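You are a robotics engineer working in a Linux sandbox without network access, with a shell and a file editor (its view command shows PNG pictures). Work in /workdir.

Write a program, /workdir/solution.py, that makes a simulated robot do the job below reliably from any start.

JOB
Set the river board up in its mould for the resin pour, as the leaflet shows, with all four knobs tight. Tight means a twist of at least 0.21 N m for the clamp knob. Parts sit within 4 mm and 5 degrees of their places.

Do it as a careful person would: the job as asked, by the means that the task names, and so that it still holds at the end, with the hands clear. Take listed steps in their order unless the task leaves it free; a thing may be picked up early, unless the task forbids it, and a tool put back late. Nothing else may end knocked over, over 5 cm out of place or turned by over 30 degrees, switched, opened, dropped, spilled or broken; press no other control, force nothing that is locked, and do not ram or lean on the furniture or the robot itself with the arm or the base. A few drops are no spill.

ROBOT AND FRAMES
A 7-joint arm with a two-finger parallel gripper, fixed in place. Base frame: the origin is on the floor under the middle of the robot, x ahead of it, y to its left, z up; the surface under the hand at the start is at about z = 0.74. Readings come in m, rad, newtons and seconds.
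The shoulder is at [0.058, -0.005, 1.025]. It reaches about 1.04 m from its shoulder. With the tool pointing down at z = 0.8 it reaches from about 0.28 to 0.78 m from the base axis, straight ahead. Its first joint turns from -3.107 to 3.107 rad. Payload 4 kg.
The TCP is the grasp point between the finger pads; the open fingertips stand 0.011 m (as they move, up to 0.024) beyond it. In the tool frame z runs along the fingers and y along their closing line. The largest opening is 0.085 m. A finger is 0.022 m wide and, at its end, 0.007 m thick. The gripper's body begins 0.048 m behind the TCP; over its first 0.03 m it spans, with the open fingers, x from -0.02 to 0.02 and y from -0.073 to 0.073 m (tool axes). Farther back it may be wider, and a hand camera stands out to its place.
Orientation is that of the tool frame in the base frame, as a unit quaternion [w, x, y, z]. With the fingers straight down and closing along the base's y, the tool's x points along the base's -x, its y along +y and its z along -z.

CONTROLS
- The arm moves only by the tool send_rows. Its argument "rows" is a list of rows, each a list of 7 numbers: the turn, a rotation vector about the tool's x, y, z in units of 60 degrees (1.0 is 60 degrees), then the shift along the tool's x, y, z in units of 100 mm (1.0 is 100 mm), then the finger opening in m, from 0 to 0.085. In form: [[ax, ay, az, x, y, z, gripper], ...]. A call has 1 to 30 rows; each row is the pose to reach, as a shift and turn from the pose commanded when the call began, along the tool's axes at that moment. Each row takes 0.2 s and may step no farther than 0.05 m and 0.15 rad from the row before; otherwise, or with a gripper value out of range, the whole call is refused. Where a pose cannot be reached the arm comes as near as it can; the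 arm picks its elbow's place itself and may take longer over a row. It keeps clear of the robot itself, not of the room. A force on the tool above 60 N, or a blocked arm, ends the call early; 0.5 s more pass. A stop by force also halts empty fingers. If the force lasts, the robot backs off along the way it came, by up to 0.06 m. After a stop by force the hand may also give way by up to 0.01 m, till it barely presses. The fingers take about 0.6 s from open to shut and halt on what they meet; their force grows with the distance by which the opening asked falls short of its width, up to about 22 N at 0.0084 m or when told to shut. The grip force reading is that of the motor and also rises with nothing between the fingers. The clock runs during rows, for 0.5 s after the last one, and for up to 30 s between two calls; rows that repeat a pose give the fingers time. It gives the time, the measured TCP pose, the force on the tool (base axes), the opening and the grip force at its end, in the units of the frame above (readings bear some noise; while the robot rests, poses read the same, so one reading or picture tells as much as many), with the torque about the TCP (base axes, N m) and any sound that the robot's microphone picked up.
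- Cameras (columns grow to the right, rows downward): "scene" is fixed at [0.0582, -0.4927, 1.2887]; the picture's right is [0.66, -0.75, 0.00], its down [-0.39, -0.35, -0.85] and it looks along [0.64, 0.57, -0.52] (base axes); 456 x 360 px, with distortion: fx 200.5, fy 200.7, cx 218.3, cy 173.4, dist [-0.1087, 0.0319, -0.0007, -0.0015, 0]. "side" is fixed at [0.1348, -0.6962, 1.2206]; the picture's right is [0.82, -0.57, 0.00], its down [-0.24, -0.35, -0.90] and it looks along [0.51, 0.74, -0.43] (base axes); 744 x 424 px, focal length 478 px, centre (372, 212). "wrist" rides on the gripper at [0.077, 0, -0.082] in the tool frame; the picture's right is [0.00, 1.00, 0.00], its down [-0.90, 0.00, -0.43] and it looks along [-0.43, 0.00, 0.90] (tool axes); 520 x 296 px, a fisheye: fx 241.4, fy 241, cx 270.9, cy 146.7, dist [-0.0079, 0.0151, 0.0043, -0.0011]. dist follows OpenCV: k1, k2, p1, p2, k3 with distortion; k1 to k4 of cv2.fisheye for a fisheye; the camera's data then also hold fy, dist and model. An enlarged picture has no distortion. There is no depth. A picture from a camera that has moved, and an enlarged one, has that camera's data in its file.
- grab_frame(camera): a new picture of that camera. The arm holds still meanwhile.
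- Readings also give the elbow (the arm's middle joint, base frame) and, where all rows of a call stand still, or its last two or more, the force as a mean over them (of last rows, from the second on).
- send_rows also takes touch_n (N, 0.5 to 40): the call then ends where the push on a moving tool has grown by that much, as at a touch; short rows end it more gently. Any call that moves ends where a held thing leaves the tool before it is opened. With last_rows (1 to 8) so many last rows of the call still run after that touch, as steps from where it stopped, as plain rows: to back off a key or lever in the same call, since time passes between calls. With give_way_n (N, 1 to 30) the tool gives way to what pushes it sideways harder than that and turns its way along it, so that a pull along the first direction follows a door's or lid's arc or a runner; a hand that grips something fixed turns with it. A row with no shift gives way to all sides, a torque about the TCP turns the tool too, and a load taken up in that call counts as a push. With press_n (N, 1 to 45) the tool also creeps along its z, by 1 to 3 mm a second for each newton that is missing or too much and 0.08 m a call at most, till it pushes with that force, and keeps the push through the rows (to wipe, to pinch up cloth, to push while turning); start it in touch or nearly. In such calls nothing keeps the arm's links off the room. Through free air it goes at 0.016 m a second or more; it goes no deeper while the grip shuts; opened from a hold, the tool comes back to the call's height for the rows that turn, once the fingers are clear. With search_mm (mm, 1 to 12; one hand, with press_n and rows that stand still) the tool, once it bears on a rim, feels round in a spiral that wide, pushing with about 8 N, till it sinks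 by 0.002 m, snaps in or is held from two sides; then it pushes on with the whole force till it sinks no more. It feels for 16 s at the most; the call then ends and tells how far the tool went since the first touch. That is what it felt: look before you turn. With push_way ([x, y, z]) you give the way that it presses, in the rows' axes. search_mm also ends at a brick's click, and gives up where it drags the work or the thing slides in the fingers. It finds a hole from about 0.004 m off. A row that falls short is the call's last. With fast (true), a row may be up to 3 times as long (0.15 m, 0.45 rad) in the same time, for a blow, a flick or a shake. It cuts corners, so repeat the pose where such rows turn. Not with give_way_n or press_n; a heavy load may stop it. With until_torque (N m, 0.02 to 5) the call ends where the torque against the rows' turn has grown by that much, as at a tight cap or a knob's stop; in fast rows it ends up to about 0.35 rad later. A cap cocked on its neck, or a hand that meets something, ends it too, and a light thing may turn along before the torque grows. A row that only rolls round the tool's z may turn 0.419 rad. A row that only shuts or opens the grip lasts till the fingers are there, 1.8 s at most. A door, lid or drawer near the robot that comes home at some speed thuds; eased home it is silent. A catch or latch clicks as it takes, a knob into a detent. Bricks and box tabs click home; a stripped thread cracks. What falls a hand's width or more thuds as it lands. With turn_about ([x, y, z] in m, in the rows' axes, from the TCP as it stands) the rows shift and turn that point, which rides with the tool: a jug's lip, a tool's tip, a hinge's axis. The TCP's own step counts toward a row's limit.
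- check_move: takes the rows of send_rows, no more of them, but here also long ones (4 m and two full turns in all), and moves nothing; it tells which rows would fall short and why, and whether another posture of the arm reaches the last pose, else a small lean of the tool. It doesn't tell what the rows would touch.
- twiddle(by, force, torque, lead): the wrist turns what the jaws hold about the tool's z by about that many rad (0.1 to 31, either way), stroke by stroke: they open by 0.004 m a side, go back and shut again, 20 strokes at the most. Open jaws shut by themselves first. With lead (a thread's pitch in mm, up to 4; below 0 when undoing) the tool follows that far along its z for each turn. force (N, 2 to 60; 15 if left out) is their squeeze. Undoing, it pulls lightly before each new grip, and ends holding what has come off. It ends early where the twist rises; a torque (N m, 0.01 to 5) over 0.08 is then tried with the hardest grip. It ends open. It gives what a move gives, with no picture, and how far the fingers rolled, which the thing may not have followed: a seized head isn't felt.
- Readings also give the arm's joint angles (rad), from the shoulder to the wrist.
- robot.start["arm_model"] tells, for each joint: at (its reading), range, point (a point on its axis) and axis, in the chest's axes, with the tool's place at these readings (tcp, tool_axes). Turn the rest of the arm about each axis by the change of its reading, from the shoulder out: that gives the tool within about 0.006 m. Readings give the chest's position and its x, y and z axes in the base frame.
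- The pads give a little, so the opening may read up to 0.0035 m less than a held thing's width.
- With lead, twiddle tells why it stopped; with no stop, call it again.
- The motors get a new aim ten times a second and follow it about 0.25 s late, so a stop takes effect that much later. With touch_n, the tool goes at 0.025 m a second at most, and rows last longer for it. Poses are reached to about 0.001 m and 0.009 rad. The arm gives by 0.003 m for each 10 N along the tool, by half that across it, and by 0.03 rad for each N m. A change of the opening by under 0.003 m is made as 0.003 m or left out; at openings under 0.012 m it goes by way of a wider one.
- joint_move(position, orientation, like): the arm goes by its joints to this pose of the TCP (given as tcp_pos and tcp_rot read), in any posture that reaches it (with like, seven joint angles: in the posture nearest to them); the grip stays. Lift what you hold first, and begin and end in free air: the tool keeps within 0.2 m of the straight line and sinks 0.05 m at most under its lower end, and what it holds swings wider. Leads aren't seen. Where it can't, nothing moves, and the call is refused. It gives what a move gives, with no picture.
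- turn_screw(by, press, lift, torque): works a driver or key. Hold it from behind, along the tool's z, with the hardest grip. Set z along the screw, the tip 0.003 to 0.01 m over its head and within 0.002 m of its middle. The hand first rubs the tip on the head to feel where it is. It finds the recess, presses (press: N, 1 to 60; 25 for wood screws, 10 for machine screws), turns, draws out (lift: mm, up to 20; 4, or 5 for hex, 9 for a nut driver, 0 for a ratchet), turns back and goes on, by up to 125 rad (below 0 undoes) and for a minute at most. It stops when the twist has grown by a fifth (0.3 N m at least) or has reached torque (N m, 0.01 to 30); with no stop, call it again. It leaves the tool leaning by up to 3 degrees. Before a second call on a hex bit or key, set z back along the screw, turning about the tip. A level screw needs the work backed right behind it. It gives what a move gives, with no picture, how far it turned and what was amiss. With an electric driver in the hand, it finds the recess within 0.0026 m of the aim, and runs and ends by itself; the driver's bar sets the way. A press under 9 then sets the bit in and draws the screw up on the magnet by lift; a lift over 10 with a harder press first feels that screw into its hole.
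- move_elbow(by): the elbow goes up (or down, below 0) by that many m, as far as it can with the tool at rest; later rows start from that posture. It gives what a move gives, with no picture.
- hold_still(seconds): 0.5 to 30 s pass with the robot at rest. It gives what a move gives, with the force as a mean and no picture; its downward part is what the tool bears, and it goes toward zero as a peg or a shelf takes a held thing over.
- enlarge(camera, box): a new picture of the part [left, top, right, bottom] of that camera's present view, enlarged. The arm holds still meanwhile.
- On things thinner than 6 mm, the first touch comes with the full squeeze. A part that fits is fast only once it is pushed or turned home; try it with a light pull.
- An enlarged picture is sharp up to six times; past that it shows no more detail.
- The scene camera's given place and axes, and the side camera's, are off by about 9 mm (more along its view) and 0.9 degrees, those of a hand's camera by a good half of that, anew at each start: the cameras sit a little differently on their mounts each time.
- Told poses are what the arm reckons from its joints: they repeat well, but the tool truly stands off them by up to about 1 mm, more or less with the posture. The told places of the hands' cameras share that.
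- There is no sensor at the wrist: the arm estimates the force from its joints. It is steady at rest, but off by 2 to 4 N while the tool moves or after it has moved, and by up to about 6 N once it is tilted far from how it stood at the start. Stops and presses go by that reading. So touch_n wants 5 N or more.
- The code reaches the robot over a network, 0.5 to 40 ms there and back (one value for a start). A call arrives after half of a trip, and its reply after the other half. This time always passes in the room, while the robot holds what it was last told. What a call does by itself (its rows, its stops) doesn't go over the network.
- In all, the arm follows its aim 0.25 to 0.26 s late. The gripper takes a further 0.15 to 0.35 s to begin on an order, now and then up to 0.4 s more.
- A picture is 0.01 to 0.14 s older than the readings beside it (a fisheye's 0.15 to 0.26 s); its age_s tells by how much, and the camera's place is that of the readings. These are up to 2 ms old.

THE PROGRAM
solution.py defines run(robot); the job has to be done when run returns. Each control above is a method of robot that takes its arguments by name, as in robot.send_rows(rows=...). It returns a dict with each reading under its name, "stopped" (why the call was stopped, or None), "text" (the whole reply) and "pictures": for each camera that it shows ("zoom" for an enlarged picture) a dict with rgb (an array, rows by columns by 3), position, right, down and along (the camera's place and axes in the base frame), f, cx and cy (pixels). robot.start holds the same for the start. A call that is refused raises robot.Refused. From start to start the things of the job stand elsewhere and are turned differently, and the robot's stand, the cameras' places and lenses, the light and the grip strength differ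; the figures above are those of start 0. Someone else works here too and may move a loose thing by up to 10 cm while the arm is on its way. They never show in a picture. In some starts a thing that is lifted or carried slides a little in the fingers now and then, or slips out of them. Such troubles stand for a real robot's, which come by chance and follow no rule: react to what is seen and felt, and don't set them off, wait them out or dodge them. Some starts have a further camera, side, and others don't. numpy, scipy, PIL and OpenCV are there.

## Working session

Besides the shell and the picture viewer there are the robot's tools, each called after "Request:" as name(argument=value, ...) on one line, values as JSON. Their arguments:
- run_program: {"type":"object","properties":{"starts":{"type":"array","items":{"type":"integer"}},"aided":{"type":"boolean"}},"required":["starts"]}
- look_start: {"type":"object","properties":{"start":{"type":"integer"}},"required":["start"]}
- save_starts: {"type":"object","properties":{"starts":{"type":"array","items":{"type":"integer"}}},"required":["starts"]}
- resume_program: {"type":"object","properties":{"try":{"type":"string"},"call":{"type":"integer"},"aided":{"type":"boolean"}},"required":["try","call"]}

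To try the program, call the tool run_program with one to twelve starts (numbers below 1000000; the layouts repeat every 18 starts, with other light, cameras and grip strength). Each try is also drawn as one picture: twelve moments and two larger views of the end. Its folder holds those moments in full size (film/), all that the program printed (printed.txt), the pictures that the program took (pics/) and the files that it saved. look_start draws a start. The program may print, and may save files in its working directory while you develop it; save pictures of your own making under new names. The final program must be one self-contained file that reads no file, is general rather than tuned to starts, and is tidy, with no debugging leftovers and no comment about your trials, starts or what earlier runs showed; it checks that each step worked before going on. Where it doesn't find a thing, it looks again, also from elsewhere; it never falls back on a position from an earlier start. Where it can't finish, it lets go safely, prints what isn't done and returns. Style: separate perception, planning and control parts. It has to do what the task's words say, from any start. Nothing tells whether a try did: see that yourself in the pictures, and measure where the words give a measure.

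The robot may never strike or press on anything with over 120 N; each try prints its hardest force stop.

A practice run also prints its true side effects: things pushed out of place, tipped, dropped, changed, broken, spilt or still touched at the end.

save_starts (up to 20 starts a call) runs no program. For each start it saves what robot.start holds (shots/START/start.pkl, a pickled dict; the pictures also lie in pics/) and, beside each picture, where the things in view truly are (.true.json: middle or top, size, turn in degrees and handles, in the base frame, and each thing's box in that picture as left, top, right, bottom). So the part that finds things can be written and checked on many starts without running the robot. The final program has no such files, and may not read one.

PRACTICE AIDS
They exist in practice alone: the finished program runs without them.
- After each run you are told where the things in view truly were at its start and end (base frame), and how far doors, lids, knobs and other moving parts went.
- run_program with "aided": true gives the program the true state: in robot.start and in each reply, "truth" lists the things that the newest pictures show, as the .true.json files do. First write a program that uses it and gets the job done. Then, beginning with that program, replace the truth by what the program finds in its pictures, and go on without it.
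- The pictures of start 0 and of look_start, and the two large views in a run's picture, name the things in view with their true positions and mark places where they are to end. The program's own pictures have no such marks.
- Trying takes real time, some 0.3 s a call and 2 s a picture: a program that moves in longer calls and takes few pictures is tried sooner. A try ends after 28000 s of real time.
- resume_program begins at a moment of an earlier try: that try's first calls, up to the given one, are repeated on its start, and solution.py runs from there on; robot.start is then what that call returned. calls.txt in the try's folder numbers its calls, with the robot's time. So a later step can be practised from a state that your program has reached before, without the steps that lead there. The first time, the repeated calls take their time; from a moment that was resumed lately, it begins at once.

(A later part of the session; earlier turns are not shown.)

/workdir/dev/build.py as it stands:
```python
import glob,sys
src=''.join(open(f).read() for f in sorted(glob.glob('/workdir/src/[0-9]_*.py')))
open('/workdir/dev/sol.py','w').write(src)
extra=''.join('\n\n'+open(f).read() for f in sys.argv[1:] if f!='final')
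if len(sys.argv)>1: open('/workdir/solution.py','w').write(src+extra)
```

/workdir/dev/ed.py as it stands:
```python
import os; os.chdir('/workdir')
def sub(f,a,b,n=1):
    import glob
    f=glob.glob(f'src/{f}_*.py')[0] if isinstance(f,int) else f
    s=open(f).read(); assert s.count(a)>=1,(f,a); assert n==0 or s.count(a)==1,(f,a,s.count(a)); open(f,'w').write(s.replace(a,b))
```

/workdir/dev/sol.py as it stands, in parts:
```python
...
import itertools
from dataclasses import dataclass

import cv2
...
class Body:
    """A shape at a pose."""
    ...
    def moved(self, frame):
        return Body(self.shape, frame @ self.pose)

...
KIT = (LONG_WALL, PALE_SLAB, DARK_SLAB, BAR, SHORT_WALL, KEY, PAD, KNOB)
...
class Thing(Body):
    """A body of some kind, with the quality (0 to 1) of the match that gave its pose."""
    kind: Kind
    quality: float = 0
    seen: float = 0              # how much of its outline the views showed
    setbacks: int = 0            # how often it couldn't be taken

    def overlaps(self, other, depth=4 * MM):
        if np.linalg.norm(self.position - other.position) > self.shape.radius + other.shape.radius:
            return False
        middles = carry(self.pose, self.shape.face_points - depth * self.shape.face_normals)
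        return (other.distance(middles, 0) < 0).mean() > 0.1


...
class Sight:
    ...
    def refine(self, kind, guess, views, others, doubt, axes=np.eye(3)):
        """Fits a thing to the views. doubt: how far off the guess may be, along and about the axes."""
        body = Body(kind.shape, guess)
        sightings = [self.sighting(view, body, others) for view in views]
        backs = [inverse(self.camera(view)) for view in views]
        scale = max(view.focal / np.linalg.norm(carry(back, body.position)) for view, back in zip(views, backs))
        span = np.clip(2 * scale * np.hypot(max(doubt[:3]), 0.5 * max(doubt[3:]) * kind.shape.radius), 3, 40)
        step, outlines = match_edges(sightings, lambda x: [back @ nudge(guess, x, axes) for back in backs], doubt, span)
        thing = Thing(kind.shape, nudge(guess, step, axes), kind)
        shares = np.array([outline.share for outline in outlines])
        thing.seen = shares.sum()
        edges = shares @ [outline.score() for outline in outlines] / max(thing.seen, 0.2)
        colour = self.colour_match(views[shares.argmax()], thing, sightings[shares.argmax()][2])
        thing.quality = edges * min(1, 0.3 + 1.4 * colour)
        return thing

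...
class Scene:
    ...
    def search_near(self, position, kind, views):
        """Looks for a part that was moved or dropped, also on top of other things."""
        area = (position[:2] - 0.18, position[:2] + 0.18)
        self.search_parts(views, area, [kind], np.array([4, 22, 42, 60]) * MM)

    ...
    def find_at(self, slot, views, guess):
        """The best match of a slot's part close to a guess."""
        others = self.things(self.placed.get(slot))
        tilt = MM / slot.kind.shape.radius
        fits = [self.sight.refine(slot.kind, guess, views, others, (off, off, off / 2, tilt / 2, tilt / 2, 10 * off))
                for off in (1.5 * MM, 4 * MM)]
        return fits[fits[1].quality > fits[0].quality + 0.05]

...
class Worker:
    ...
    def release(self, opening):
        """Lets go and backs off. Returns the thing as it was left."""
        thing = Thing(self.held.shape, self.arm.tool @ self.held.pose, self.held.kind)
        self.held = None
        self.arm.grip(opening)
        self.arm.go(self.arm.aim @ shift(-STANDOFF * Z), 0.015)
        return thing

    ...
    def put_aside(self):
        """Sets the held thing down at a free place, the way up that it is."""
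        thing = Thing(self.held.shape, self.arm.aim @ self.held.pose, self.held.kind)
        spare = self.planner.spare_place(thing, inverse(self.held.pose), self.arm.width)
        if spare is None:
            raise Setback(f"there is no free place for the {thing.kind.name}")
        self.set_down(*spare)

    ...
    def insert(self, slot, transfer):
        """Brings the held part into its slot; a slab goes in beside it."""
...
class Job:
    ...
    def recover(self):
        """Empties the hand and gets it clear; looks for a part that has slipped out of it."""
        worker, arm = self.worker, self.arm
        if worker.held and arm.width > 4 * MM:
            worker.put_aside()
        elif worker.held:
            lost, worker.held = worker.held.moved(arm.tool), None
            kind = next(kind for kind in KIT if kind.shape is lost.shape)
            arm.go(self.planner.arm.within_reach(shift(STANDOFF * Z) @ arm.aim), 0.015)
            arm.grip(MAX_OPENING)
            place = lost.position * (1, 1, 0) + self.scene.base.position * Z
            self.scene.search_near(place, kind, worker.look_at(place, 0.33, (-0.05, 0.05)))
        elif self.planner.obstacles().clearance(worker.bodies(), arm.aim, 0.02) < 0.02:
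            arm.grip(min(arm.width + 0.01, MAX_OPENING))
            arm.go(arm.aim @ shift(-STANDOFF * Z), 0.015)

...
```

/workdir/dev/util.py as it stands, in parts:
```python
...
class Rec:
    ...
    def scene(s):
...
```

```bash
cd /workdir && cat src/5_planning.py; cat dev/hook.py dev/quick.py dev/resume.py
```

```text
# ======================================================================================
# Planning
# ======================================================================================

DOWN = HALF_TURN["x"]            # the tool pointing down, with its camera ahead
STANDOFF = 0.05                  # how far the hand stays back from a grasp before and after it


class Kinematics:
    """The arm's postures with the elbow up, which leave the third joint at zero."""

    def __init__(self, start):
        model = start["arm_model"]
        chest = frame_of(start["chest axes"], start["chest position"])
        self.readings, self.limits = np.array(model["at"]), np.array(model["range"])
        self.axes = unit(np.array(model["axis"]) @ chest[:3, :3].T)
        self.points = carry(chest, np.array(model["point"]))
        self.tool = chest @ frame_of(model["tool_axes"], model["tcp"])
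        self.shoulder, elbow, wrist = self.points[1::2]
        self.wrist = carry(inverse(self.tool), wrist)
        self.reach = np.linalg.norm(elbow - self.shoulder) + np.linalg.norm(wrist - elbow) - 8 * MM

    def forward(self, joints):
        """The tool's pose, and each joint's axis and a point on it."""
        frame, axes, points = np.eye(4), np.empty((7, 3)), np.empty((7, 3))
        for i, turn in enumerate(joints - self.readings):
            axes[i], points[i] = frame[:3, :3] @ self.axes[i], carry(frame, self.points[i])
            step = spin(self.axes[i] * turn)
            step[:3, 3] = self.points[i] - step[:3, :3] @ self.points[i]
            frame = frame @ step
        return frame @ self.tool, axes, points

    def stretch(self, tool):
        """The vector from the shoulder to the wrist."""
        return carry(tool, self.wrist) - self.shoulder

    def within_reach(self, tool):
        """The pose, drawn in towards the robot as far as the arm needs."""
        out = self.stretch(tool)
        excess = np.hypot(*out[:2]) - np.sqrt(max(self.reach ** 2 - out[2] ** 2, 0.01))
        return shift(-max(excess, 0) * unit(out * (1, 1, 0))) @ tool

    def solve(self, tool):
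        """The joint angles that come nearest to a pose, and by how much they miss it."""
        out, free = self.stretch(tool), [0, 1, 3, 4, 5]
        bend = 2 * np.arccos(min(np.linalg.norm(out) / self.reach, 0.99))
        lean = np.arccos(unit(out)[2]) - 0.42 * bend
        joints = np.array([np.arctan2(out[1], out[0]), lean, 0, bend, 0, np.pi - lean - bend, 0])
        for _ in range(15):
            frame, axes, points = self.forward(joints)
            miss = np.r_[tool[:3, 3] - frame[:3, 3], 0.3 * (tool[:3, 2] - frame[:3, 2])]
            if np.linalg.norm(miss) < 0.3 * MM:
                break
            rates = np.c_[np.cross(axes, frame[:3, 3] - points), 0.3 * np.cross(axes, frame[:3, 2])][free]
            step = np.linalg.solve(rates @ rates.T + 1e-5 * np.eye(5), rates @ miss)
            joints[free] += step * min(1, 0.5 / np.abs(step).max())
        joints[6] = rotation_vector(inverse(frame) @ tool) @ (axes[6] @ frame[:3, :3])
        return joints, np.linalg.norm(miss)

    def posture(self, tool):
        """The joint angles for a pose, or None where they would come near a limit."""
        if np.linalg.norm(self.stretch(tool)) > self.reach:
            return None
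        joints, miss = self.solve(tool)
        room = np.minimum(joints - self.limits[:, 0], self.limits[:, 1] - joints)
        return joints if miss < MM and room.min() > 0.06 and room[6] > 0.3 and joints[5] > 0.25 else None


class Obstacles:
    """Bodies to keep clear of, on the table's top."""

    def __init__(self, bodies, table):
        self.clouds = [body.cloud() for body in bodies]
        self.lows, self.highs = (np.array([end(cloud, 0) for cloud in self.clouds]) for end in (np.min, np.max))
        self.table = table

    def clearance(self, bodies, frame, enough):
        """How far bodies that ride on a frame stay from the obstacles, up to enough."""
        gap = enough
        for body in bodies:
            body = body.moved(frame)
            corners = body.corners()
            gap = min(gap, corners[:, 2].min() - self.table)
            low, high = corners.min(0) - max(gap, 0), corners.max(0) + max(gap, 0)
            for i in np.flatnonzero(((self.lows < high) & (self.highs > low)).all(1)):
                near = self.clouds[i][((self.clouds[i] > low) & (self.clouds[i] < high)).all(1)]
                gap = body.distance(near, max(gap, 0)).min(initial=gap)
        return gap

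    def top_near(self, body, margin):
        """The height of the highest obstacle that a body would pass if it went straight up or down."""
        outline = cv2.minAreaRect(body.corners()[:, :2].astype(np.float32))
        frame = inverse(spin(outline[2] * DEG * Z, (*outline[0], 0)))
        points = carry(frame, np.vstack(self.clouds))
        return points[(np.abs(points[:, :2]) < np.divide(outline[1], 2) + margin).all(1), 2].max(initial=self.table)


@dataclass(eq=False)
class Grasp:
    """The tool's pose in a held thing's frame, the thing's width there and how deep it sits."""
    tool: np.ndarray
    width: float
    bite: float
    cost: float


@functools.cache
def grasps(kind):
    """All the ways to hold a thing of a kind."""
    found = []
    closings = [turn[:3, 1] for turn in ROUND] if kind.is_round else [Y, -Y, Z, -Z]
    for closing, hold, angle in itertools.product(closings, kind.holds, range(0, 360, 15)):
        way = spin(angle * DEG * closing)[:3, :3] @ (Z if kind.is_round else X)
        frame = frame_of([np.cross(closing, way), closing, way], hold * MM * X)
        points = carry(inverse(frame), kind.shape.cloud)
        for depth in np.array([5, 0, -5]) * MM:
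            between = points[(np.abs(points[:, 0]) < 11 * MM) & (points[:, 2] < depth)]
            bite = depth - between[np.abs(between[:, 0]) < 3 * MM, 2].min(initial=depth)
            if 6.5 * MM < bite < 45 * MM:
                low, high = between[:, 1].min(), between[:, 1].max()
                tool = frame @ shift((0, (low + high) / 2, depth - fingertip(high - low)))
                off_middle = abs(hold) / (10 if kind is KEY and abs(closing[1]) > 0.5 else 50)
                found.append(Grasp(tool, high - low, bite, off_middle + max(0, 18 - bite / MM) * 0.1))
    return found


@dataclass(eq=False)
class Pickup:
    """A grasp with the tool's pose (in the thing's frame) and the opening at which the fingers close."""
    grasp: Grasp
    tool: np.ndarray
    opening: float
    cost: float


@dataclass(eq=False)
class Transfer:
    """A pickup, the pose to bring the thing to, and the opening at which to leave it there."""
    pickup: Pickup
    goal: np.ndarray
    opening: float
    cost: float


def lean_of(tool):
    return np.arccos(np.clip(-tool[2, 2], -1, 1))


def upward(thing):
    """Which of its own axes a thing has up, by the first name that its symmetry allows."""
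    if thing.kind.is_round and abs(thing.pose[2, 2]) < 0.7:
        return X
    axes = (Z, X, -X, Y, -Y, -Z)
    up = max(axes, key=lambda axis: thing.pose[2, :3] @ axis)
    return next(axis for axis in axes if any(turn[:3, :3] @ up @ axis > 0.9 for turn in thing.kind.same))


def next_rests(up):
    """The directions that a quarter turn in the hand should bring up, on the way to z up."""
    return (Z,) if up[2] > 0.9 or abs(up[0]) > 0.9 else (X, -X)


class Planner:
    """Chooses grasps, places, viewpoints and routes among the things of the scene."""

    def __init__(self, start, scene):
        self.arm, self.scene = Kinematics(start), scene
        self.column = Body(COLUMN, shift(self.arm.shoulder))

    def obstacles(self, without=None, extra=()):
        bodies = [thing for thing in self.scene.things() if thing is not without]
        return Obstacles([*bodies, *extra, self.column], self.scene.sight.table)

    def route(self, start, roll, end, bodies, obstacles):
        """Poses that lead from start to end (the last joint now at roll), as low as is safe; or None."""
        first, last = self.arm.solve(start)[0], self.arm.solve(end)[0]
        first[6] += 2 * np.pi * np.round((roll - first[6]) / (2 * np.pi))
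        count = int(max(apart(start, end)[0] / 0.02, np.abs(last - first).max() / 0.06)) + 4
        shares = np.linspace(0, 1, count + 1)[1:-1]
        frames = [self.arm.forward(first + share * (last - first))[0] for share in shares]
        for frame, share in zip(frames, shares):
            frame[2, 3] = start[2, 3] + share * (end[2, 3] - start[2, 3])
        gaps = [max(obstacles.clearance(bodies, frame, 0.02), 0) - 2 * MM for frame in (start, end)]
        needs = [min(0.02, *(gap + 0.1 * apart(frame, other)[0] for gap, other in zip(gaps, (start, end))))
                 for frame in frames]
        for rise, pull in ((0, 0), (2, 0), (4, 0), (7, 0), (10, 0), (5, 8), (10, 8), (15, 0), (15, 10), (25, 15)):
            path = [self.arm.within_reach(shift(bulge * (rise * Z - pull * unit(frame[:3, 3] * (1, 1, 0)))) @ frame)
                    for frame, bulge in zip(frames, 0.01 * np.sqrt(np.sin(np.pi * shares)))]
            if all(obstacles.clearance(bodies, frame, need) >= need for frame, need in zip(path, needs)):
                return path + [end]
        return None

    def viewpoints(self, target, distance, heading, sides, bodies, obstacles):
        """Poses, shifted sideways by each of sides, from which the camera sees a target; or None."""
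        out = unit((target - self.arm.shoulder) * (1, 1, 0))
        options = itertools.product((12, 0, 24, 36, -12), (0, 45, -45, 90, -90, 135, -135), (0, 0.05, 0.1))
        for lean, yaw, extra in sorted(options, key=lambda o: abs(o[0] - 10) + abs(o[1] - heading) / 3 + 400 * o[2]):
            turn = spin(lean * DEG * np.cross(out, Z)) @ spin((np.arctan2(out[1], out[0]) + yaw * DEG) * Z) @ DOWN
            eye = target - (distance + extra) * (turn @ spin(-12 * DEG * Y))[:3, 2]
            tools = [shift(eye) @ turn @ shift(side * Y - TOLD_MOUNT[:3, 3]) for side in sides]
            hidden = any(thing.blocks(eye, target[None])[0] for thing in self.scene.fixtures if thing.kind is LEAFLET)
            if not hidden and all(self.arm.posture(tool) is not None and obstacles.clearance(bodies, tool, 0.02) >= 0.02
                                  for tool in tools):
                return tools
        return None

    def strain(self, tool, rise):
        """How awkward a pose is from which the hand must also rise and back off; None if it can't be had."""
        ends = (shift(rise * Z) @ tool, tool @ shift(-STANDOFF * Z))
        if max(np.linalg.norm(self.arm.stretch(end)) for end in ends) > self.arm.reach:
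            return None
        joints = self.arm.posture(tool)
        return None if joints is None else 0.6 * (joints[6] / 2.7) ** 4 + 0.1 * joints[4] ** 2

    @staticmethod
    def room(tool, width, gaps, obstacles):
        """The opening that keeps the hand clearest on its way to or from a grasp, and the cost of a tight fit."""
        best, opening = 0.7 * MM, None
        for gap in gaps:
            trial = min(width + 2 * gap * MM, MAX_OPENING)
            clear = 5 * MM
            for back in (fingertip(trial) - fingertip(width), 0.015, 0.03, STANDOFF):
                if clear > best:
                    clear = obstacles.clearance(hand(trial), tool @ shift(-back * Z), clear)
            if clear > best + 0.2 * MM:
                best, opening = clear, trial
        return opening, 0.12 * (5 - best / MM) ** 2

    def pickups(self, thing, ups, lean, obstacles):
        """Ways to take a thing that let it be set down with one of ups up and the tool leaning by no
        more than lean. The plainest come first. Out of reach, the hand may come at it askew."""
        options = []
        for grasp in grasps(thing.kind):
            leans = [np.arccos(np.clip(-grasp.tool[:3, 2] @ up, -1, 1)) for up in ups
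                     if abs(grasp.tool[:3, 1] @ up) < 0.1]
            if min(leans, default=np.pi) > lean + DEG or abs(thing.pose[2, :3] @ grasp.tool[:3, 1]) > 0.65:
                continue
            middle = shift((fingertip(grasp.width) - grasp.bite / 2) * Z)
            for roll in (0,) if thing.kind.is_round else (0, 10, -10, 20, -20, 30, -30):
                tool = grasp.tool @ middle @ spin(roll * DEG * X) @ inverse(middle)
                slant = lean_of(thing.pose @ tool)
                if slant < 66 * DEG:
                    options.append((grasp.cost + 3 * min(leans) + slant + slant ** 2 + abs(roll) / 5, grasp, tool))
        for cost, grasp, tool in sorted(options, key=lambda option: option[0]):
            strain = self.strain(thing.pose @ tool, 0.025)
            if strain is not None:
                opening, tight = self.room(thing.pose @ tool, grasp.width, (11, 7, 4.5, 2.5), obstacles)
                if opening:
                    yield Pickup(grasp, tool, opening, cost + strain + tight), cost

    def putdown(self, tool, width, lean, rise, obstacles):
        """The opening at which to let go with the tool at that pose (None if it can't be), and the cost."""
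        strain = self.strain(tool, rise) if lean_of(tool) < lean + DEG else None
        if strain is None:
            return None, 0
        opening, tight = self.room(tool, width, (5, 3, 2), obstacles)
        return opening, strain + tight

    def transfer(self, thing, goals, lean, rise):
        """The best way to bring a thing to one of the goals in one grasp, or None."""
        here, there = self.obstacles(), self.obstacles(thing, [Body(thing.shape, goals[0])])
        known = {}
        ups = [goal[2, :3] for goal in goals]
        best = None
        for pickup, least in itertools.islice(self.pickups(thing, np.unique(np.round(ups, 3), axis=0), lean, here), 40):
            if best and least > best.cost - 0.3:
                break
            for goal in goals:
                tool = goal @ pickup.grasp.tool
                key = tuple(np.round(tool + 1e-6, 3).flat)
                if key not in known:
                    known[key] = self.putdown(tool, pickup.grasp.width, lean, rise, there)
                opening, cost = known[key]
                if opening and (best is None or pickup.cost + cost < best.cost):
                    best = Transfer(pickup, goal, opening, pickup.cost + cost)
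        return best

    def free_spots(self, thing, up):
        """Poses with that direction up on flat, free places that the arm reaches well, the best first."""
        frame = resting(thing.kind, up, 0)
        xs, ys = np.meshgrid(np.arange(0.2, 0.8, 0.02), np.arange(-0.7, 0.7, 0.02))
        spots = np.c_[xs.ravel(), ys.ravel(), np.full(xs.size, self.scene.sight.table + 4 * MM)]
        rim = np.array([cv2.pointPolygonTest(self.scene.sight.top, spot[:2].tolist(), True) for spot in spots])
        edge = np.min([rim - 0.03] + [np.abs(tray.shape.solids[0].outline_distance(carry(inverse(tray.pose), spots)))
                                      for tray in self.scene.fixtures if tray.kind in TRAYS], axis=0)
        others = np.vstack([other.cloud()[::9, :2] for other in self.scene.things()
                            if other is not thing and other.kind not in TRAYS])
        free = spatial.cKDTree(others).query(spots[:, :2])[0]
        size = np.linalg.norm(carry(frame, thing.shape.corners)[:, :2], axis=1).max()
        radius = np.linalg.norm((spots - self.arm.shoulder)[:, :2], axis=1)
        merit = (np.minimum(free - size, 0.09) + 3 * np.minimum(edge - size, 0.015) + np.minimum(rim, 0.12) / 2
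                 - 1.5 * (radius - 0.5) ** 2 - 0.05 * np.linalg.norm(spots - thing.position, axis=1))
        merit[(rim < 0.05) | (free < 0.02) | (edge < 0.01)] = -np.inf
        for _ in range(12):
            spot = spots[np.argmax(merit)]
            if merit.max() > -np.inf:
                merit[np.linalg.norm(spots - spot, axis=1) < 0.05] = -np.inf
                for yaw in range(0, 360, 30):
                    place = shift(spot * (1, 1, 0)) @ spin(yaw * DEG * Z) @ frame
                    levels = self.scene.sight.levels_under(Body(thing.shape, place), self.scene.things(thing))
                    if len(levels) == 1 and levels[0] < self.scene.sight.table + 0.01:
                        yield shift(levels[0] * Z) @ place

    def spare_place(self, thing, tool, width):
        """A free place for a thing that is held with the tool at that pose in its frame, and the opening."""
        up = max((X, -X, Y, -Y, Z, -Z), key=lambda axis: thing.pose[2, :3] @ axis)
        for place in self.free_spots(thing, up):
            there = self.obstacles(extra=[Body(thing.shape, place)])
            opening, cost = self.putdown(place @ tool, width, 61 * DEG, 0.04, there)
            if opening and cost < 1.5:
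                return place, opening
        return None

    def staging(self, thing, ups):
        """A way to set a thing down at a free place with one of ups up, from where it can be taken further."""
        for up in ups:
            pickups = [pickup for pickup, _ in itertools.islice(self.pickups(thing, [up], 61 * DEG, self.obstacles()), 8)]
            options = []
            for place in self.free_spots(thing, up) if pickups else ():
                staged = Thing(thing.shape, place, thing.kind)
                there = self.obstacles(thing, [staged])
                for pickup in sorted(pickups, key=lambda pickup: pickup.cost):
                    opening, cost = self.putdown(place @ pickup.grasp.tool, pickup.grasp.width, 61 * DEG, 0.04, there)
                    if opening:
                        onward = next(self.pickups(staged, next_rests(up), 61 * DEG * (up[2] < 0.9), there), None)
                        if onward:
                            options.append(Transfer(pickup, place, opening, pickup.cost + cost + onward[0].cost))
                        break
                if len(options) > 5:
                    break
            if options:
                return min(options, key=lambda option: option.cost)
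        return None
import pickle as _pk, time as _tm, traceback as _tb, builtins as _bi
np.set_printoptions(precision=3, suppress=True, linewidth=250)
_real_run = run
_D = dict(pics=[], clock=0, n=0, depth=0, truth=None)
def _v(T):
    return '(%.1f %.1f %.1f | %s)' % (*(T[:3, 3] * 1000), ' '.join('%.1f' % a for a in Rotation.from_matrix(T[:3, :3]).as_euler('ZYX', degrees=True)))
def _s(a):
    if type(a) is Body: return 'body'
    if isinstance(a, Thing): return f'{a.kind.name}{_v(a.pose)}q{a.quality:.2f}'
    if isinstance(a, np.ndarray): return _v(a) if a.shape == (4, 4) else str(a)
    if isinstance(a, Slot): return f'slot {a.kind.name}{(a.pose[:2,3]*1000).round()}'
    if isinstance(a, Kind): return a.name
    if isinstance(a, View): return f'v{getattr(a,"n","?")}'
    if isinstance(a, Pickup): return f'pickup[{_v(a.tool)} w{a.grasp.width*1000:.1f} b{a.grasp.bite*1000:.0f} o{a.opening*1000:.1f} c{a.cost:.2f}]'
    if isinstance(a, Transfer): return f'transfer[{_s(a.pickup)} goal{_v(a.goal)} o{a.opening*1000:.1f} c{a.cost:.2f}]'
    if isinstance(a, (list, tuple)): return '[' + ' '.join(_s(x) for x in a[:8]) + ']'
    if isinstance(a, float): return '%.4f' % a
    return str(a)[:200]
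def _log(*a):
    print(f'{_D["n"]:4d} {_D["clock"]:6.1f}', ' ' * _D['depth'], *a, file=_D['f'], flush=True)
def _wrap(cls, name, enter=False):
    f = getattr(cls, name)
    def g(self, *a, **k):
        t = _tm.process_time()
        if enter: _log('>', name, _s(a), k or '')
        _D['depth'] += 1
        try: r = f(self, *a, **k)
        except Setback as e:
            _D['depth'] -= 1; _log('!', name, e); raise
        _D['depth'] -= 1
        if (not enter or name in ('lower',)) and not (name == 'check_slot' and _D['n'] < 30 and r.quality < 0.3): _log('<', name, '' if enter or name in ('in_hand', 'calibrate') else _s(a[0]), '->', _s(r), '%.1fs' % (_tm.process_time() - t) if _tm.process_time() - t > 1 else '')
        return r
    setattr(cls, name, g)
class _Spy:
    def __init__(s, robot): s._r = robot; s.start = robot.start; s.Refused = robot.Refused
    def __getattr__(s, name):
        def f(**k):
            _D['n'] += 1
            r = getattr(s._r, name)(**k)
            _D['clock'] = r.get('clock', _D['clock']); _D['truth'] = r.get('truth', _D['truth'])
            if name not in ('hold_still', 'enlarge', 'check_move'):
                T = pose(Rotation.from_quat(np.roll(r['tcp_rot'], -1)).as_matrix(), r['tcp_pos'])
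                _log('.', name, len(k.get('rows', [])), {a: b for a, b in k.items() if a not in ('rows', 'position', 'orientation', 'like', 'push_way')} or '', _v(T), 'w%.1f' % (r['width'] * 1000), 'F', np.round(r['contact_force'], 1), 'q', np.round(r['joint angles'], 1)[[2, 3, 5, 6]], (r['stopped'] or '').replace('the force on the tool changed by as much as was asked; the commanded pose now lies on the row\'s line, as far along as the tool got', 'TOUCH'), r['text'].replace('\n', ' | ') if name == 'twiddle' or 'search_mm' in k or 'sound' in r['text'].lower() or 'heard' in r['text'].lower() else '')
            if name == 'enlarge' and k['camera'] == 'wrist': _D['pic'] = _D['n']; r['pictures']['zoom']['n'] = _D['n']; _snap(r)
            return r
        return f
def _snap(r):
    w = _D['job'].worker; sc = w.scene; p = dict(r['pictures']['zoom'])
    p['rgb'] = cv2.imencode('.png', p['rgb'][..., ::-1])[1]
    st = lambda t, tag: (tag, t.kind.name, t.pose.copy(), t.quality, float(t.shape.size[1]))
    _pk.dump(dict(start=_D.pop('start', None), n=_D['n'], pic=p, width=w.arm.width, gains=w.gains, mount=w.sight.mount, table=w.sight.table, top=w.sight.top, truth=r.get('truth'),
                  things=[st(t, 'loose' if t in sc.loose else 'placed' if t in sc.placed.values() else 'fix') for t in sc.things()] + ([st(w.held, 'held')] if w.held else [])), _D['p']); _D['p'].flush()
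_vi = View.__init__
def _vinit(self, picture, *a): _vi(self, picture, *a); self.n = picture.get('n')
View.__init__ = _vinit
for _c, _ns in ((Worker, 'explore survey inspect look_at_mould pick insert set_down put_aside let_go lower push_home screw_down release'), (Job, 'fill recover')):
    for _n in _ns.split(): _wrap(_c, _n, True)
for _c, _ns in ((Sight, 'calibrate in_hand search'), (Scene, 'find_at'), (Planner, 'transfer staging')):
    for _n in _ns.split(): _wrap(_c, _n)
_mh = Worker.measure_held
def _measure_held(self, view):
    before = self.held.pose; _mh(self, view); d = self.held.pose @ inverse(before)
    _log('moved', *((self.held.position - before[:3, 3]) * 1000).round(1), *np.degrees(rotation_vector(d)).round(1), '%.2f' % self.held.quality)
Worker.measure_held = _measure_held
_rv = Scene.review
def _review(self, views, wanted=None):
    before = list(self.loose); t = _tm.process_time(); _rv(self, views, wanted)
    _log('review', _s(views), _s(wanted), 'gone', _s([b for b in before if b not in self.loose]), '%.1fs' % (_tm.process_time() - t))
Scene.review = _review
def run(robot):
    _D['f'] = open('log.txt', 'w'); _D['p'] = open('log.pkl', 'wb'); t0 = _tm.time()
    _D['start'] = {k: robot.start[k] for k in ('arm_model', 'chest axes', 'chest position')}
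    _ji = Job.__init__
    def ji(self, r): _D['job'] = self; _ji(self, r)
    Job.__init__ = ji
    try: _real_run(_Spy(robot))
    except Exception: _log(_tb.format_exc()); print(_tb.format_exc()[-700:])
    print('placed', len(_D['job'].scene.placed), 'clock %.0f real %.0f cpu %.0f' % (_D['clock'], _tm.time() - t0, _tm.process_time()))
_sd = Worker.screw_down
def _quick(self, slot):
    if slot is STEPS['knobs'][0]: return _sd(self, slot)
    tw = self.arm.twiddle; n = [0]
    def once(angle, torque, lead=0):
        n[0] += 1
        if n[0] == 1: tw(5, torque, lead)
        return True
    self.arm.twiddle = once
    try: return _sd(self, slot)
    finally: del self.arm.twiddle
Worker.screw_down = _quick
# resume.py RUN call [extra.py]: writes solution.py that resumes with the scene as logged at the picture at/after that call
from util import *
import base64
R=recs(sys.argv[1]); n=int(sys.argv[2]); ns=sorted(R)
d=R[min(x for x in ns if x>=n)].d
s=int(sys.argv[1].split('start')[1])
if R[ns[0]].d.get('start'): st=R[ns[0]].d['start']
else: st=pickle.load(open(f'shots/{s}/start.pkl','rb'))
state=dict(mount=d['mount'].tolist(),table=float(d['table']),top=d['top'].tolist(),gains=d['gains'].tolist(),n=n,
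  things=[(a,b,P.tolist(),float(q),w) for a,b,P,q,w in d['things']],
  start=json.loads(json.dumps({k:st[k] for k in ('arm_model','chest axes','chest position')},default=lambda x:x.tolist())))
code='''
_STATE=%r
def _restore(job):
    w=job.worker; sc=job.scene; S=_STATE; _D['n']=S['n']
    sc.sight.mount=np.array(S['mount']); sc.sight.table=S['table']; sc.sight.top=np.float32(S['top']); w.gains=np.array(S['gains'])
    w.arm.opening=w.arm.width
    kinds={k.name:k for k in (BASE,LEAFLET,*KIT)}; slots=list(itertools.chain(*STEPS.values()))
    for tag,name,P,q,wd in S['things']:
        P=np.array(P); k=kinds.get(name) or min(TRAYS,key=lambda k:abs(k.shape.size[1]-wd)); t=Thing(k.shape,P,k,q)
        if k is BASE: sc.base=t
        elif tag=='fix': sc.fixtures.append(t)
        elif tag=='loose': sc.loose.append(t)
        elif tag=='held': w.held=t; w.arm.opening=0
        else: sc.placed[min((x for x in slots if x.kind is k),key=lambda x:np.linalg.norm((sc.base.pose@x.pose)[:3,3]-P[:3,3]))]=t
Job.begin=_restore
_run2=run
def run(robot):
    for k,v in _STATE['start'].items(): robot.start.setdefault(k,v)
    robot.start.update(_STATE['start'])
    _run2(robot)
''' % state
open('dev/_res.py','w').write(code)
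os.system('python dev/build.py dev/hook.py dev/_res.py '+' '.join(sys.argv[3:]))
```

```bash
cd /workdir && cat > /tmp/e1.py <<'EOF'
import sys; sys.path.insert(0,'dev')
from ed import *
sub(4, "return fits[fits[1].quality > fits[0].quality + 0.05]", "return fits[1] if fits[1].quality > fits[0].quality + 0.05 else fits[0]")
sub(1, "from dataclasses import dataclass\n", "from dataclasses import dataclass, replace\n")
sub(1, "return Body(self.shape, frame @ self.pose)", "return replace(self, pose=frame @ self.pose)")
sub(4, "    seen: float = 0              # how much of its outline the views showed\n", "")
sub(4, "        thing.seen = shares.sum()\n", "")
sub(4, "max(thing.seen, 0.2)", "max(shares.sum(), 0.2)")
sub(6, """        thing = Thing(self.held.shape, self.arm.tool @ self.held.pose, self.held.kind)
        self.held = None
""", """        thing, self.held = self.held.moved(self.arm.tool), None
""")
sub(6, "thing = Thing(self.held.shape, self.arm.aim @ self.held.pose, self.held.kind)", "thing = self.held.moved(self.arm.aim)")
sub(7, "            kind = next(kind for kind in KIT if kind.shape is lost.shape)\n", "")
sub(7, "self.scene.search_near(place, kind, worker", "self.scene.search_near(place, lost.kind, worker")
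EOF
python /tmp/e1.py; grep -n "\.seen" src/*.py dev/*.py | head; cat src/3_vision.py; cat dev/util.py dev/sm.py
```

```text
dev/sol.py:704:        thing.seen = shares.sum()
dev/sol.py:705:        edges = shares @ [outline.score() for outline in outlines] / max(thing.seen, 0.2)


# ======================================================================================
# Perception
# ======================================================================================

# The middle and the spread of log(red / green), log(blue / green) and log(brightness).
COLOURS = {
    "white": ((0.0, -0.02, 5.40), (0.09, 0.09, 0.45)),
    "grey": ((-0.01, 0.02, 4.75), (0.07, 0.08, 0.45)),
    "steel": ((0.0, 0.01, 5.00), (0.08, 0.09, 0.80)),
    "black": ((0.0, 0.0, 3.80), (0.11, 0.11, 0.65)),
    "blue": ((-0.38, 0.33, 4.40), (0.21, 0.17, 0.90)),
    "dark": ((0.22, -0.14, 4.20), (0.13, 0.10, 0.65)),
    "pale": ((0.21, -0.36, 4.95), (0.10, 0.14, 0.65)),
    "red": ((0.60, -0.12, 4.35), (0.23, 0.14, 0.80)),
    "yellow": ((0.23, -1.05, 4.75), (0.15, 0.33, 0.70)),
    "any": ((0, 0, 0), (99, 99, 99)),
}


def colour_features(rgb):
    logs = np.log(rgb + 8)
    return np.stack([logs[..., 0] - logs[..., 1], logs[..., 2] - logs[..., 1], np.log(rgb.mean(-1) + 8)], -1)


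def likeness(rgb, colour):
    """How well pixels match a colour, from 0 to 1."""
    middle, width = np.array(COLOURS[colour], np.float32)
    return 1 / (1 + ((((colour_features(rgb) - middle) / width) ** 2).sum(-1) / 2) ** 2)


def white_balance(pictures):
    """The gains that make the nearly grey pixels of the pictures grey."""
    pixels = np.vstack([picture["rgb"][::6, ::6].reshape(-1, 3) for picture in pictures]).astype(float)
    tints = colour_features(pixels[(pixels.min(1) > 50) & (pixels.max(1) < 245)])[:, :2]
    cast = np.zeros(2)
    for _ in range(6):
        cast = np.average(tints, 0, np.exp(-((tints - cast) ** 2).sum(1) / (2 * 0.07 ** 2)))
    gains = np.exp([-cast[0], 0, -cast[1]])
    return gains / gains.mean()


class View:
    """An undistorted picture of the hand camera, with the tool's pose and opening at that time."""

    def __init__(self, picture, opening, gains):
        told = frame_of([picture[name] for name in ("right", "down", "along")], picture["position"])
        self.tool = told @ inverse(TOLD_MOUNT)
        self.opening = opening
        self.focal = picture["f"]
        self.centre = np.array([picture["cx"], picture["cy"]]) - 0.5
        self.image = cv2.GaussianBlur((picture["rgb"] * gains).astype(np.float32), (0, 0), 0.7)
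        self.extent = np.array(self.image.shape[1::-1])
        self.slopes = [cv2.Scharr(self.image, cv2.CV_32F, *order) / 32 for order in ((1, 0), (0, 1))]
        self.light = cv2.GaussianBlur(self.image.mean(2), (0, 0), 2) + 20

    def project(self, points):
        """Pixels of points that are given in the camera's frame."""
        return points[..., :2] / np.maximum(points[..., 2:], 0.01) * self.focal + self.centre

    def shows(self, points, border=3):
        pixels = self.project(points)
        return (points[..., 2] > 0.02) & ((pixels > border) & (pixels < self.extent - 1 - border)).all(-1)

    def edges_across(self, pixels, normals, span, colour, coloured, count=4):
        """The clearest edges along each normal: their offsets in pixels and their weights (0 to 1).
        Where coloured is set, an edge should have the colour on the side that its normal points to."""
        steps = np.arange(-np.ceil(span) - 1, np.ceil(span) + 1.25, 0.5)
        track = pixels[:, None] + steps[:, None] * normals[:, None]
        right, down = (sample(slope, track) for slope in self.slopes)
        nx, ny = normals.T[:, :, None, None]
        across = np.linalg.norm(right * nx + down * ny, axis=2)
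        along = np.linalg.norm(right * ny - down * nx, axis=2)
        before, here, after = across[:, :-2], across[:, 1:-1], across[:, 2:]
        contrast = np.maximum(across - 0.7 * along, 0)[:, 1:-1] / sample(self.light, track)[:, 1:-1]
        inner = likeness(sample(self.image, track[:, 1:-1] + 2.5 * normals[:, None]), colour)
        weights = clarity(contrast) * ((here > before) & (here >= after))
        weights *= np.where(coloured[:, None], np.minimum(0.3 + 1.5 * inner, 1), 1)
        offsets = steps[1:-1] + 0.25 * (after - before) / np.maximum(2 * here - before - after, 1e-6)
        best = np.argsort(-weights, axis=1)[:, :count]
        return np.take_along_axis(np.clip(offsets, -99, 99), best, 1), np.take_along_axis(weights, best, 1)


def sample(image, pixels):
    return cv2.remap(image, pixels.astype(np.float32), None, cv2.INTER_LINEAR, borderMode=cv2.BORDER_REPLICATE)


def clarity(contrast):
    return contrast ** 2 / (contrast ** 2 + 0.05 ** 2)


def in_sight(view, points, hiders):
    """Which points (camera frame) lie in the picture and behind none of the hiders."""
    seen = view.shows(points)
    for hider in hiders:
        if seen.any():
            seen[seen] = ~hider.blocks(np.zeros(3), points[seen])
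    return seen


class Outline:
    """The edges of a body (camera frame) that a view should show, and the edges found near them."""

    def __init__(self, view, body, hiders, span):
        shape = body.shape
        facing = np.einsum("nij,nj->ni", shape.edge_faces, inverse(body.pose)[:3, 3] - shape.edge_points) > 0
        rim = facing[:, 0] != facing[:, 1]
        drawn = np.flatnonzero(rim | (shape.is_sharp & facing.any(1)))
        own = in_sight(view, carry(body.pose, shape.edge_points[drawn]), [body])
        outside = ~view.shows(carry(body.pose, shape.edge_points[drawn]))
        chosen = drawn[own][in_sight(view, carry(body.pose, shape.edge_points[drawn[own]]), hiders)]
        self.view, self.points = view, shape.edge_points[chosen]
        self.is_end = (np.abs(shape.edge_ways[chosen, 0]) < 0.7) | shape.is_mark[chosen]
        self.share = len(chosen) / max(own.sum() + outside.sum(), 1)
        self.pixels = self.pixels_at(body.pose)
        way = view.project(carry(body.pose, self.points + 0.1 * MM * shape.edge_ways[chosen])) - self.pixels
        inward = self.points - 0.1 * MM * shape.edge_faces[chosen].sum(1)
        self.normals = unit(way[:, ::-1] * (1, -1))
        self.normals[((view.project(carry(body.pose, inward)) - self.pixels) * self.normals).sum(1) < 0] *= -1
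        # An edge counts by its length in the picture; a crease between two lit faces counts half.
        scale = view.focal / np.maximum(carry(body.pose, self.points)[:, 2], 0.02)
        self.worth = np.minimum(np.linalg.norm(way, axis=1) / (0.1 * MM * scale), 1)
        self.worth *= np.where(rim[chosen] | shape.is_mark[chosen], 1, 0.5)
        self.slack = np.hypot(0.7, 0.25 * MM * scale)
        self.offsets = self.weights = np.zeros((0, 4))
        if len(chosen):
            self.offsets, self.weights = view.edges_across(self.pixels, self.normals, span,
                                                           shape.colour, ~shape.is_mark[chosen])

    def pixels_at(self, frame):
        return self.view.project(carry(frame, self.points))

    def travel(self, frame):
        """How far each edge moves across itself when the body goes to that pose."""
        return ((self.pixels_at(frame) - self.pixels) * self.normals).sum(1)

    def score(self):
        """How much of the outline lies on edges of the picture; a long thing's ends must do so too."""
        hits = (self.weights * np.exp(-0.5 * (self.offsets / self.slack[:, None]) ** 2)).max(1, initial=0)
        overall = hits @ self.worth / (self.worth.sum() + 2)
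        ends = (hits @ (self.worth * self.is_end) + 3 * overall) / (self.worth @ self.is_end + 3)
        return np.sqrt(overall * ends)


def match_edges(sightings, poses_for, doubt, span):
    """Finds the parameters that lay the shapes' outlines on the edges of the pictures.

    sightings: (view, shape, hiders) for each outline, the hiders in the camera's frame.
    poses_for: gives the shapes' poses in the camera's frame for a vector of parameters.
    doubt: how far each parameter may be from zero. span: how far to look, in pixels.
    Returns the parameters and the outlines that they give."""
    doubt = np.asarray(doubt, float)
    size, noise = len(doubt), np.random.default_rng(0)

    def outlines_at(guess, reach):
        return [Outline(view, Body(shape, frame), hiders, reach)
                for (view, shape, hiders), frame in zip(sightings, poses_for(guess * doubt))]

    guess = np.zeros(size)
    for reach, tries in ((span, 32), (max(span / 3, 2.5), 8), (2, 1)):
        outlines = outlines_at(guess, reach)
        offsets, weights, worth, slack = (np.concatenate([getattr(outline, name) for outline in outlines])
                                          for name in ("offsets", "weights", "worth", "slack"))
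        if len(worth) < 8:
            break
        slopes = np.column_stack([
            np.concatenate([outline.travel(frame) for outline, frame in zip(outlines, poses_for(near * doubt))])
            for near in guess + 0.01 * np.eye(size)]) / 0.01
        # One more unknown: all edges may lie a little inside or outside the shape's.
        slopes, prior, eye = np.c_[slopes, 0.6 * slack], np.r_[guess, 0], np.eye(size + 1)
        worth = worth * min(1, 30 * len(outlines) / worth.sum())
        scatter = np.linalg.inv(eye + slopes.T @ slopes * 4 * size / (len(worth) * reach ** 2))
        steps = noise.multivariate_normal(np.zeros(size + 1), scatter, tries)
        steps[0] = 0
        for blur in np.geomspace(max(reach / 3, 1), 0.8, 6).tolist() + [0.8] * 3:
            miss = offsets - (steps @ slopes.T)[..., None]
            belief = weights * np.exp(-0.5 * (miss / np.maximum(blur, 0.7 * slack)[:, None]) ** 2)
            belief *= (worth / (belief.sum(2) + 0.2) / (0.6 * blur) ** 2)[..., None]
            stiffness = (slopes.T * belief.sum(2)[:, None]) @ slopes + eye
            pull = (belief * miss).sum(2) @ slopes - prior - steps
            steps += np.linalg.solve(stiffness, pull[..., None])[..., 0]
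        miss = offsets - (steps @ slopes.T)[..., None]
        merit = (weights * np.exp(-0.5 * (miss / slack[:, None]) ** 2)).max(2) @ worth
        guess = guess + steps[np.argmax(merit - 0.25 * ((prior + steps) ** 2).sum(1)), :size]
    return guess * doubt, outlines_at(guess, 2)
import os,sys,pickle,json,time,glob
os.system('python /workdir/dev/build.py')
sys.path.insert(0,'/workdir/dev')
from sol import *
np.set_printoptions(precision=3,suppress=True,linewidth=200)
def draw(view,outlines,k=2,crop=None):
    im=cv2.resize(view.image[...,::-1].clip(0,255).astype(np.uint8),None,fx=k,fy=k,interpolation=cv2.INTER_CUBIC)
    for o in outlines:
        if not len(o.pixels): continue
        hits=(o.weights*np.exp(-0.5*(o.offsets/o.slack[:,None])**2)).max(1)
        for p,h in zip(o.pixels,hits):
            cv2.circle(im,tuple(((p+0.5)*k*16-8).astype(int)),14,(0,255,0) if h>0.4 else (255,0,255),-1,cv2.LINE_AA,4)
    return im
def grid(ims,cols,out='tmp/m.png',size=None):
    if size: ims=[cv2.resize(i,None,fx=size/max(i.shape[:2]),fy=size/max(i.shape[:2]),interpolation=cv2.INTER_AREA) for i in ims]
    h=max(i.shape[0] for i in ims); w=max(i.shape[1] for i in ims)
    m=np.zeros((h*((len(ims)+cols-1)//cols),w*cols,3),np.uint8)
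    for n,i in enumerate(ims): m[n//cols*h:n//cols*h+i.shape[0],n%cols*w:n%cols*w+i.shape[1]]=i
    cv2.imwrite(out,m)
def truth(s):
    d={}
    for f in glob.glob(f'/workdir/shots/{s%18}/pics/*.true.json'):
        for t in json.load(open(f))['things']: d[tuple(t['centre'])]=t
    return list(d.values())
def vec(T): return np.r_[T[:3,3],rotation_vector(T)]*1000
def load010(s):
    res=pickle.load(open('/workdir/tmp/mounts.pkl','rb'))
    res[6]=(TOLD_MOUNT@spin(np.array([7.4,3.3,-7.0])*1e-3,np.array([4.8,0.3,-10.7])*1e-3),spin(-90*DEG*Z,(0.48,0.08,0.76)))
    log=pickle.load(open(f'/workdir/runs/010_start{s}/log.pkl','rb'))
    return res[s][0],res[s][1],log
def loadpic(f):
    c=json.load(open(f[:-4]+'.json')); c['rgb']=cv2.imread(f)[...,::-1].copy()
    return c

def views010(log,tag='s'):
    g=white_balance([l['pic'] for l in log if l['tag']=='s'])
    return [View(l['pic'],l['width'],g) for l in log if l['tag']==tag]

KINDS={k.name:k for k in (BASE,LEAFLET,*KIT)}
class Rec:
    "one logged picture, with the scene as it was known just before it"
    def __init__(s,d):
        s.d=d; s.n=d['n']; s.truth=d['truth']
    def view(s,gains=None):
        p=dict(s.d['pic']); p['rgb']=cv2.imdecode(p['rgb'],1)[...,::-1]
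        g=s.d['gains'] if gains is None else gains
        v=View(p,s.d['width'],np.ones(3) if g is None else g); v.n=s.n; return v
    def scene(s):
        sc=Scene(); sc.sight.mount=s.d['mount']; sc.sight.table=s.d['table']; sc.sight.top=s.d['top']; sc.held=None
        slots=list(itertools.chain(*STEPS.values()))
        for tag,name,P,q,w in s.d['things']:
            k=KINDS.get(name) or min(TRAYS,key=lambda k:abs(k.shape.size[1]-w)); t=Thing(k.shape,P.copy(),k,q)
            if k is BASE: sc.base=t
            elif tag=='fix': sc.fixtures.append(t)
            elif tag=='loose': sc.loose.append(t)
            elif tag=='held': sc.held=t
            else: sc.placed[min((x for x in slots if x.kind is k),key=lambda x:np.linalg.norm((sc.base.pose@x.pose)[:3,3]-P[:3,3]))]=t
        return sc
def recs(run):
    f=open(glob.glob(f'/workdir/runs/{run}*')[0]+'/log.pkl','rb'); out={}
    while True:
        try: d=pickle.load(f)
        except Exception: return out
        out[d['n']]=Rec(d)
def show(sc,v,things=None,k=1.5,label=''):
    allt=sc.things()+([Thing(sc.held.shape,v.tool@sc.held.pose,sc.held.kind)] if sc.held else [])
    O=[sc.sight.outline(v,t,allt) for t in (allt if things is None else things)]
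    im=draw(v,O,k); cv2.putText(im,f'{v.n} {label}',(5,20),0,0.7,(0,0,255),2); return im
def v6(T): return '(%.1f %.1f %.1f | %s)' % (*(T[:3, 3] * 1000), ' '.join('%.1f' % a for a in Rotation.from_matrix(T[:3, :3]).as_euler('ZYX', degrees=True)))
def hover(R,n,k=1.5):
    "redo the hover measurement on picture n"
    v=R[n].view(); sc=R[n].scene(); sc.held=sc.sight.in_hand(sc.held,v); return sc,v
# sm.py run [from] : one line per fill attempt
import sys,re,glob
for d in sorted(glob.glob(f'/workdir/runs/{sys.argv[1]}*')):
    out=[]; lo=int(sys.argv[2]) if len(sys.argv)>2 else 0; hi=int(sys.argv[3]) if len(sys.argv)>3 else 1e9
    for l in open(d+'/log.txt'):
        m=re.match(r'\s*(\d+)\s+([\d.]+)\s+(.*)',l)
        if not m or not lo<=int(m[1])<=hi: continue
        n,t=m[1],m[3]
        num=lambda s:[float(x) for x in re.findall(r'-?\d+\.?\d*',s)]
        if t.startswith('> fill'): out.append('|'+n+' '+t.split('slot ')[1].split('[')[0].replace(' wall','').replace(' slab',''))
        elif t.startswith('> pick'): v=num(t.split('pickup[')[1]); g=v; pass
        elif t.startswith('> set_down'): out.append('SET')
        elif t.startswith('moved'): v=num(t); out.append('h%s'%n+('(%.1f %.1f p%.0f)'%(v[0],v[2],v[4]) if max(abs(v[0]),abs(v[2]),abs(v[4]))>1.2 else '')+('q%.2f'%v[6] if v[6]<0.5 else ''))
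        elif t.startswith('< lower'): out.append('L%.0f'%(num(t)[0]*1000))
        elif 'search_mm' in t: out.append('feel'+('+' if 'it sank' in t else '-'))
        elif t.startswith('. twiddle'): out.append('tw%.1f%s'%(num(t.split('fingers rolled')[1])[0],'!' if 'stopped:' in t else ''))
        elif t.startswith('< find_at'): q=num(t.split(')q')[1])[0]; out.append('c'+('%s q%.2f'%(n,q) if q<0.6 else ''))
        elif t.startswith('! ') and t.split()[1] in('fill','recover'): out.append('!!'+t[2:])
        elif t.startswith('review') and 'gone []' not in t: out.append('gone'+n)
        elif t.startswith('> survey'): out.append('SURVEY')
        elif t.startswith('Traceback'): out.append('TRACEBACK')
    print(d.split('/')[-1],' '.join(out))
```

```bash
cd /workdir && python dev/build.py dev/hook.py dev/quick.py && python -c "import solution"
```

```text
(no output)
```

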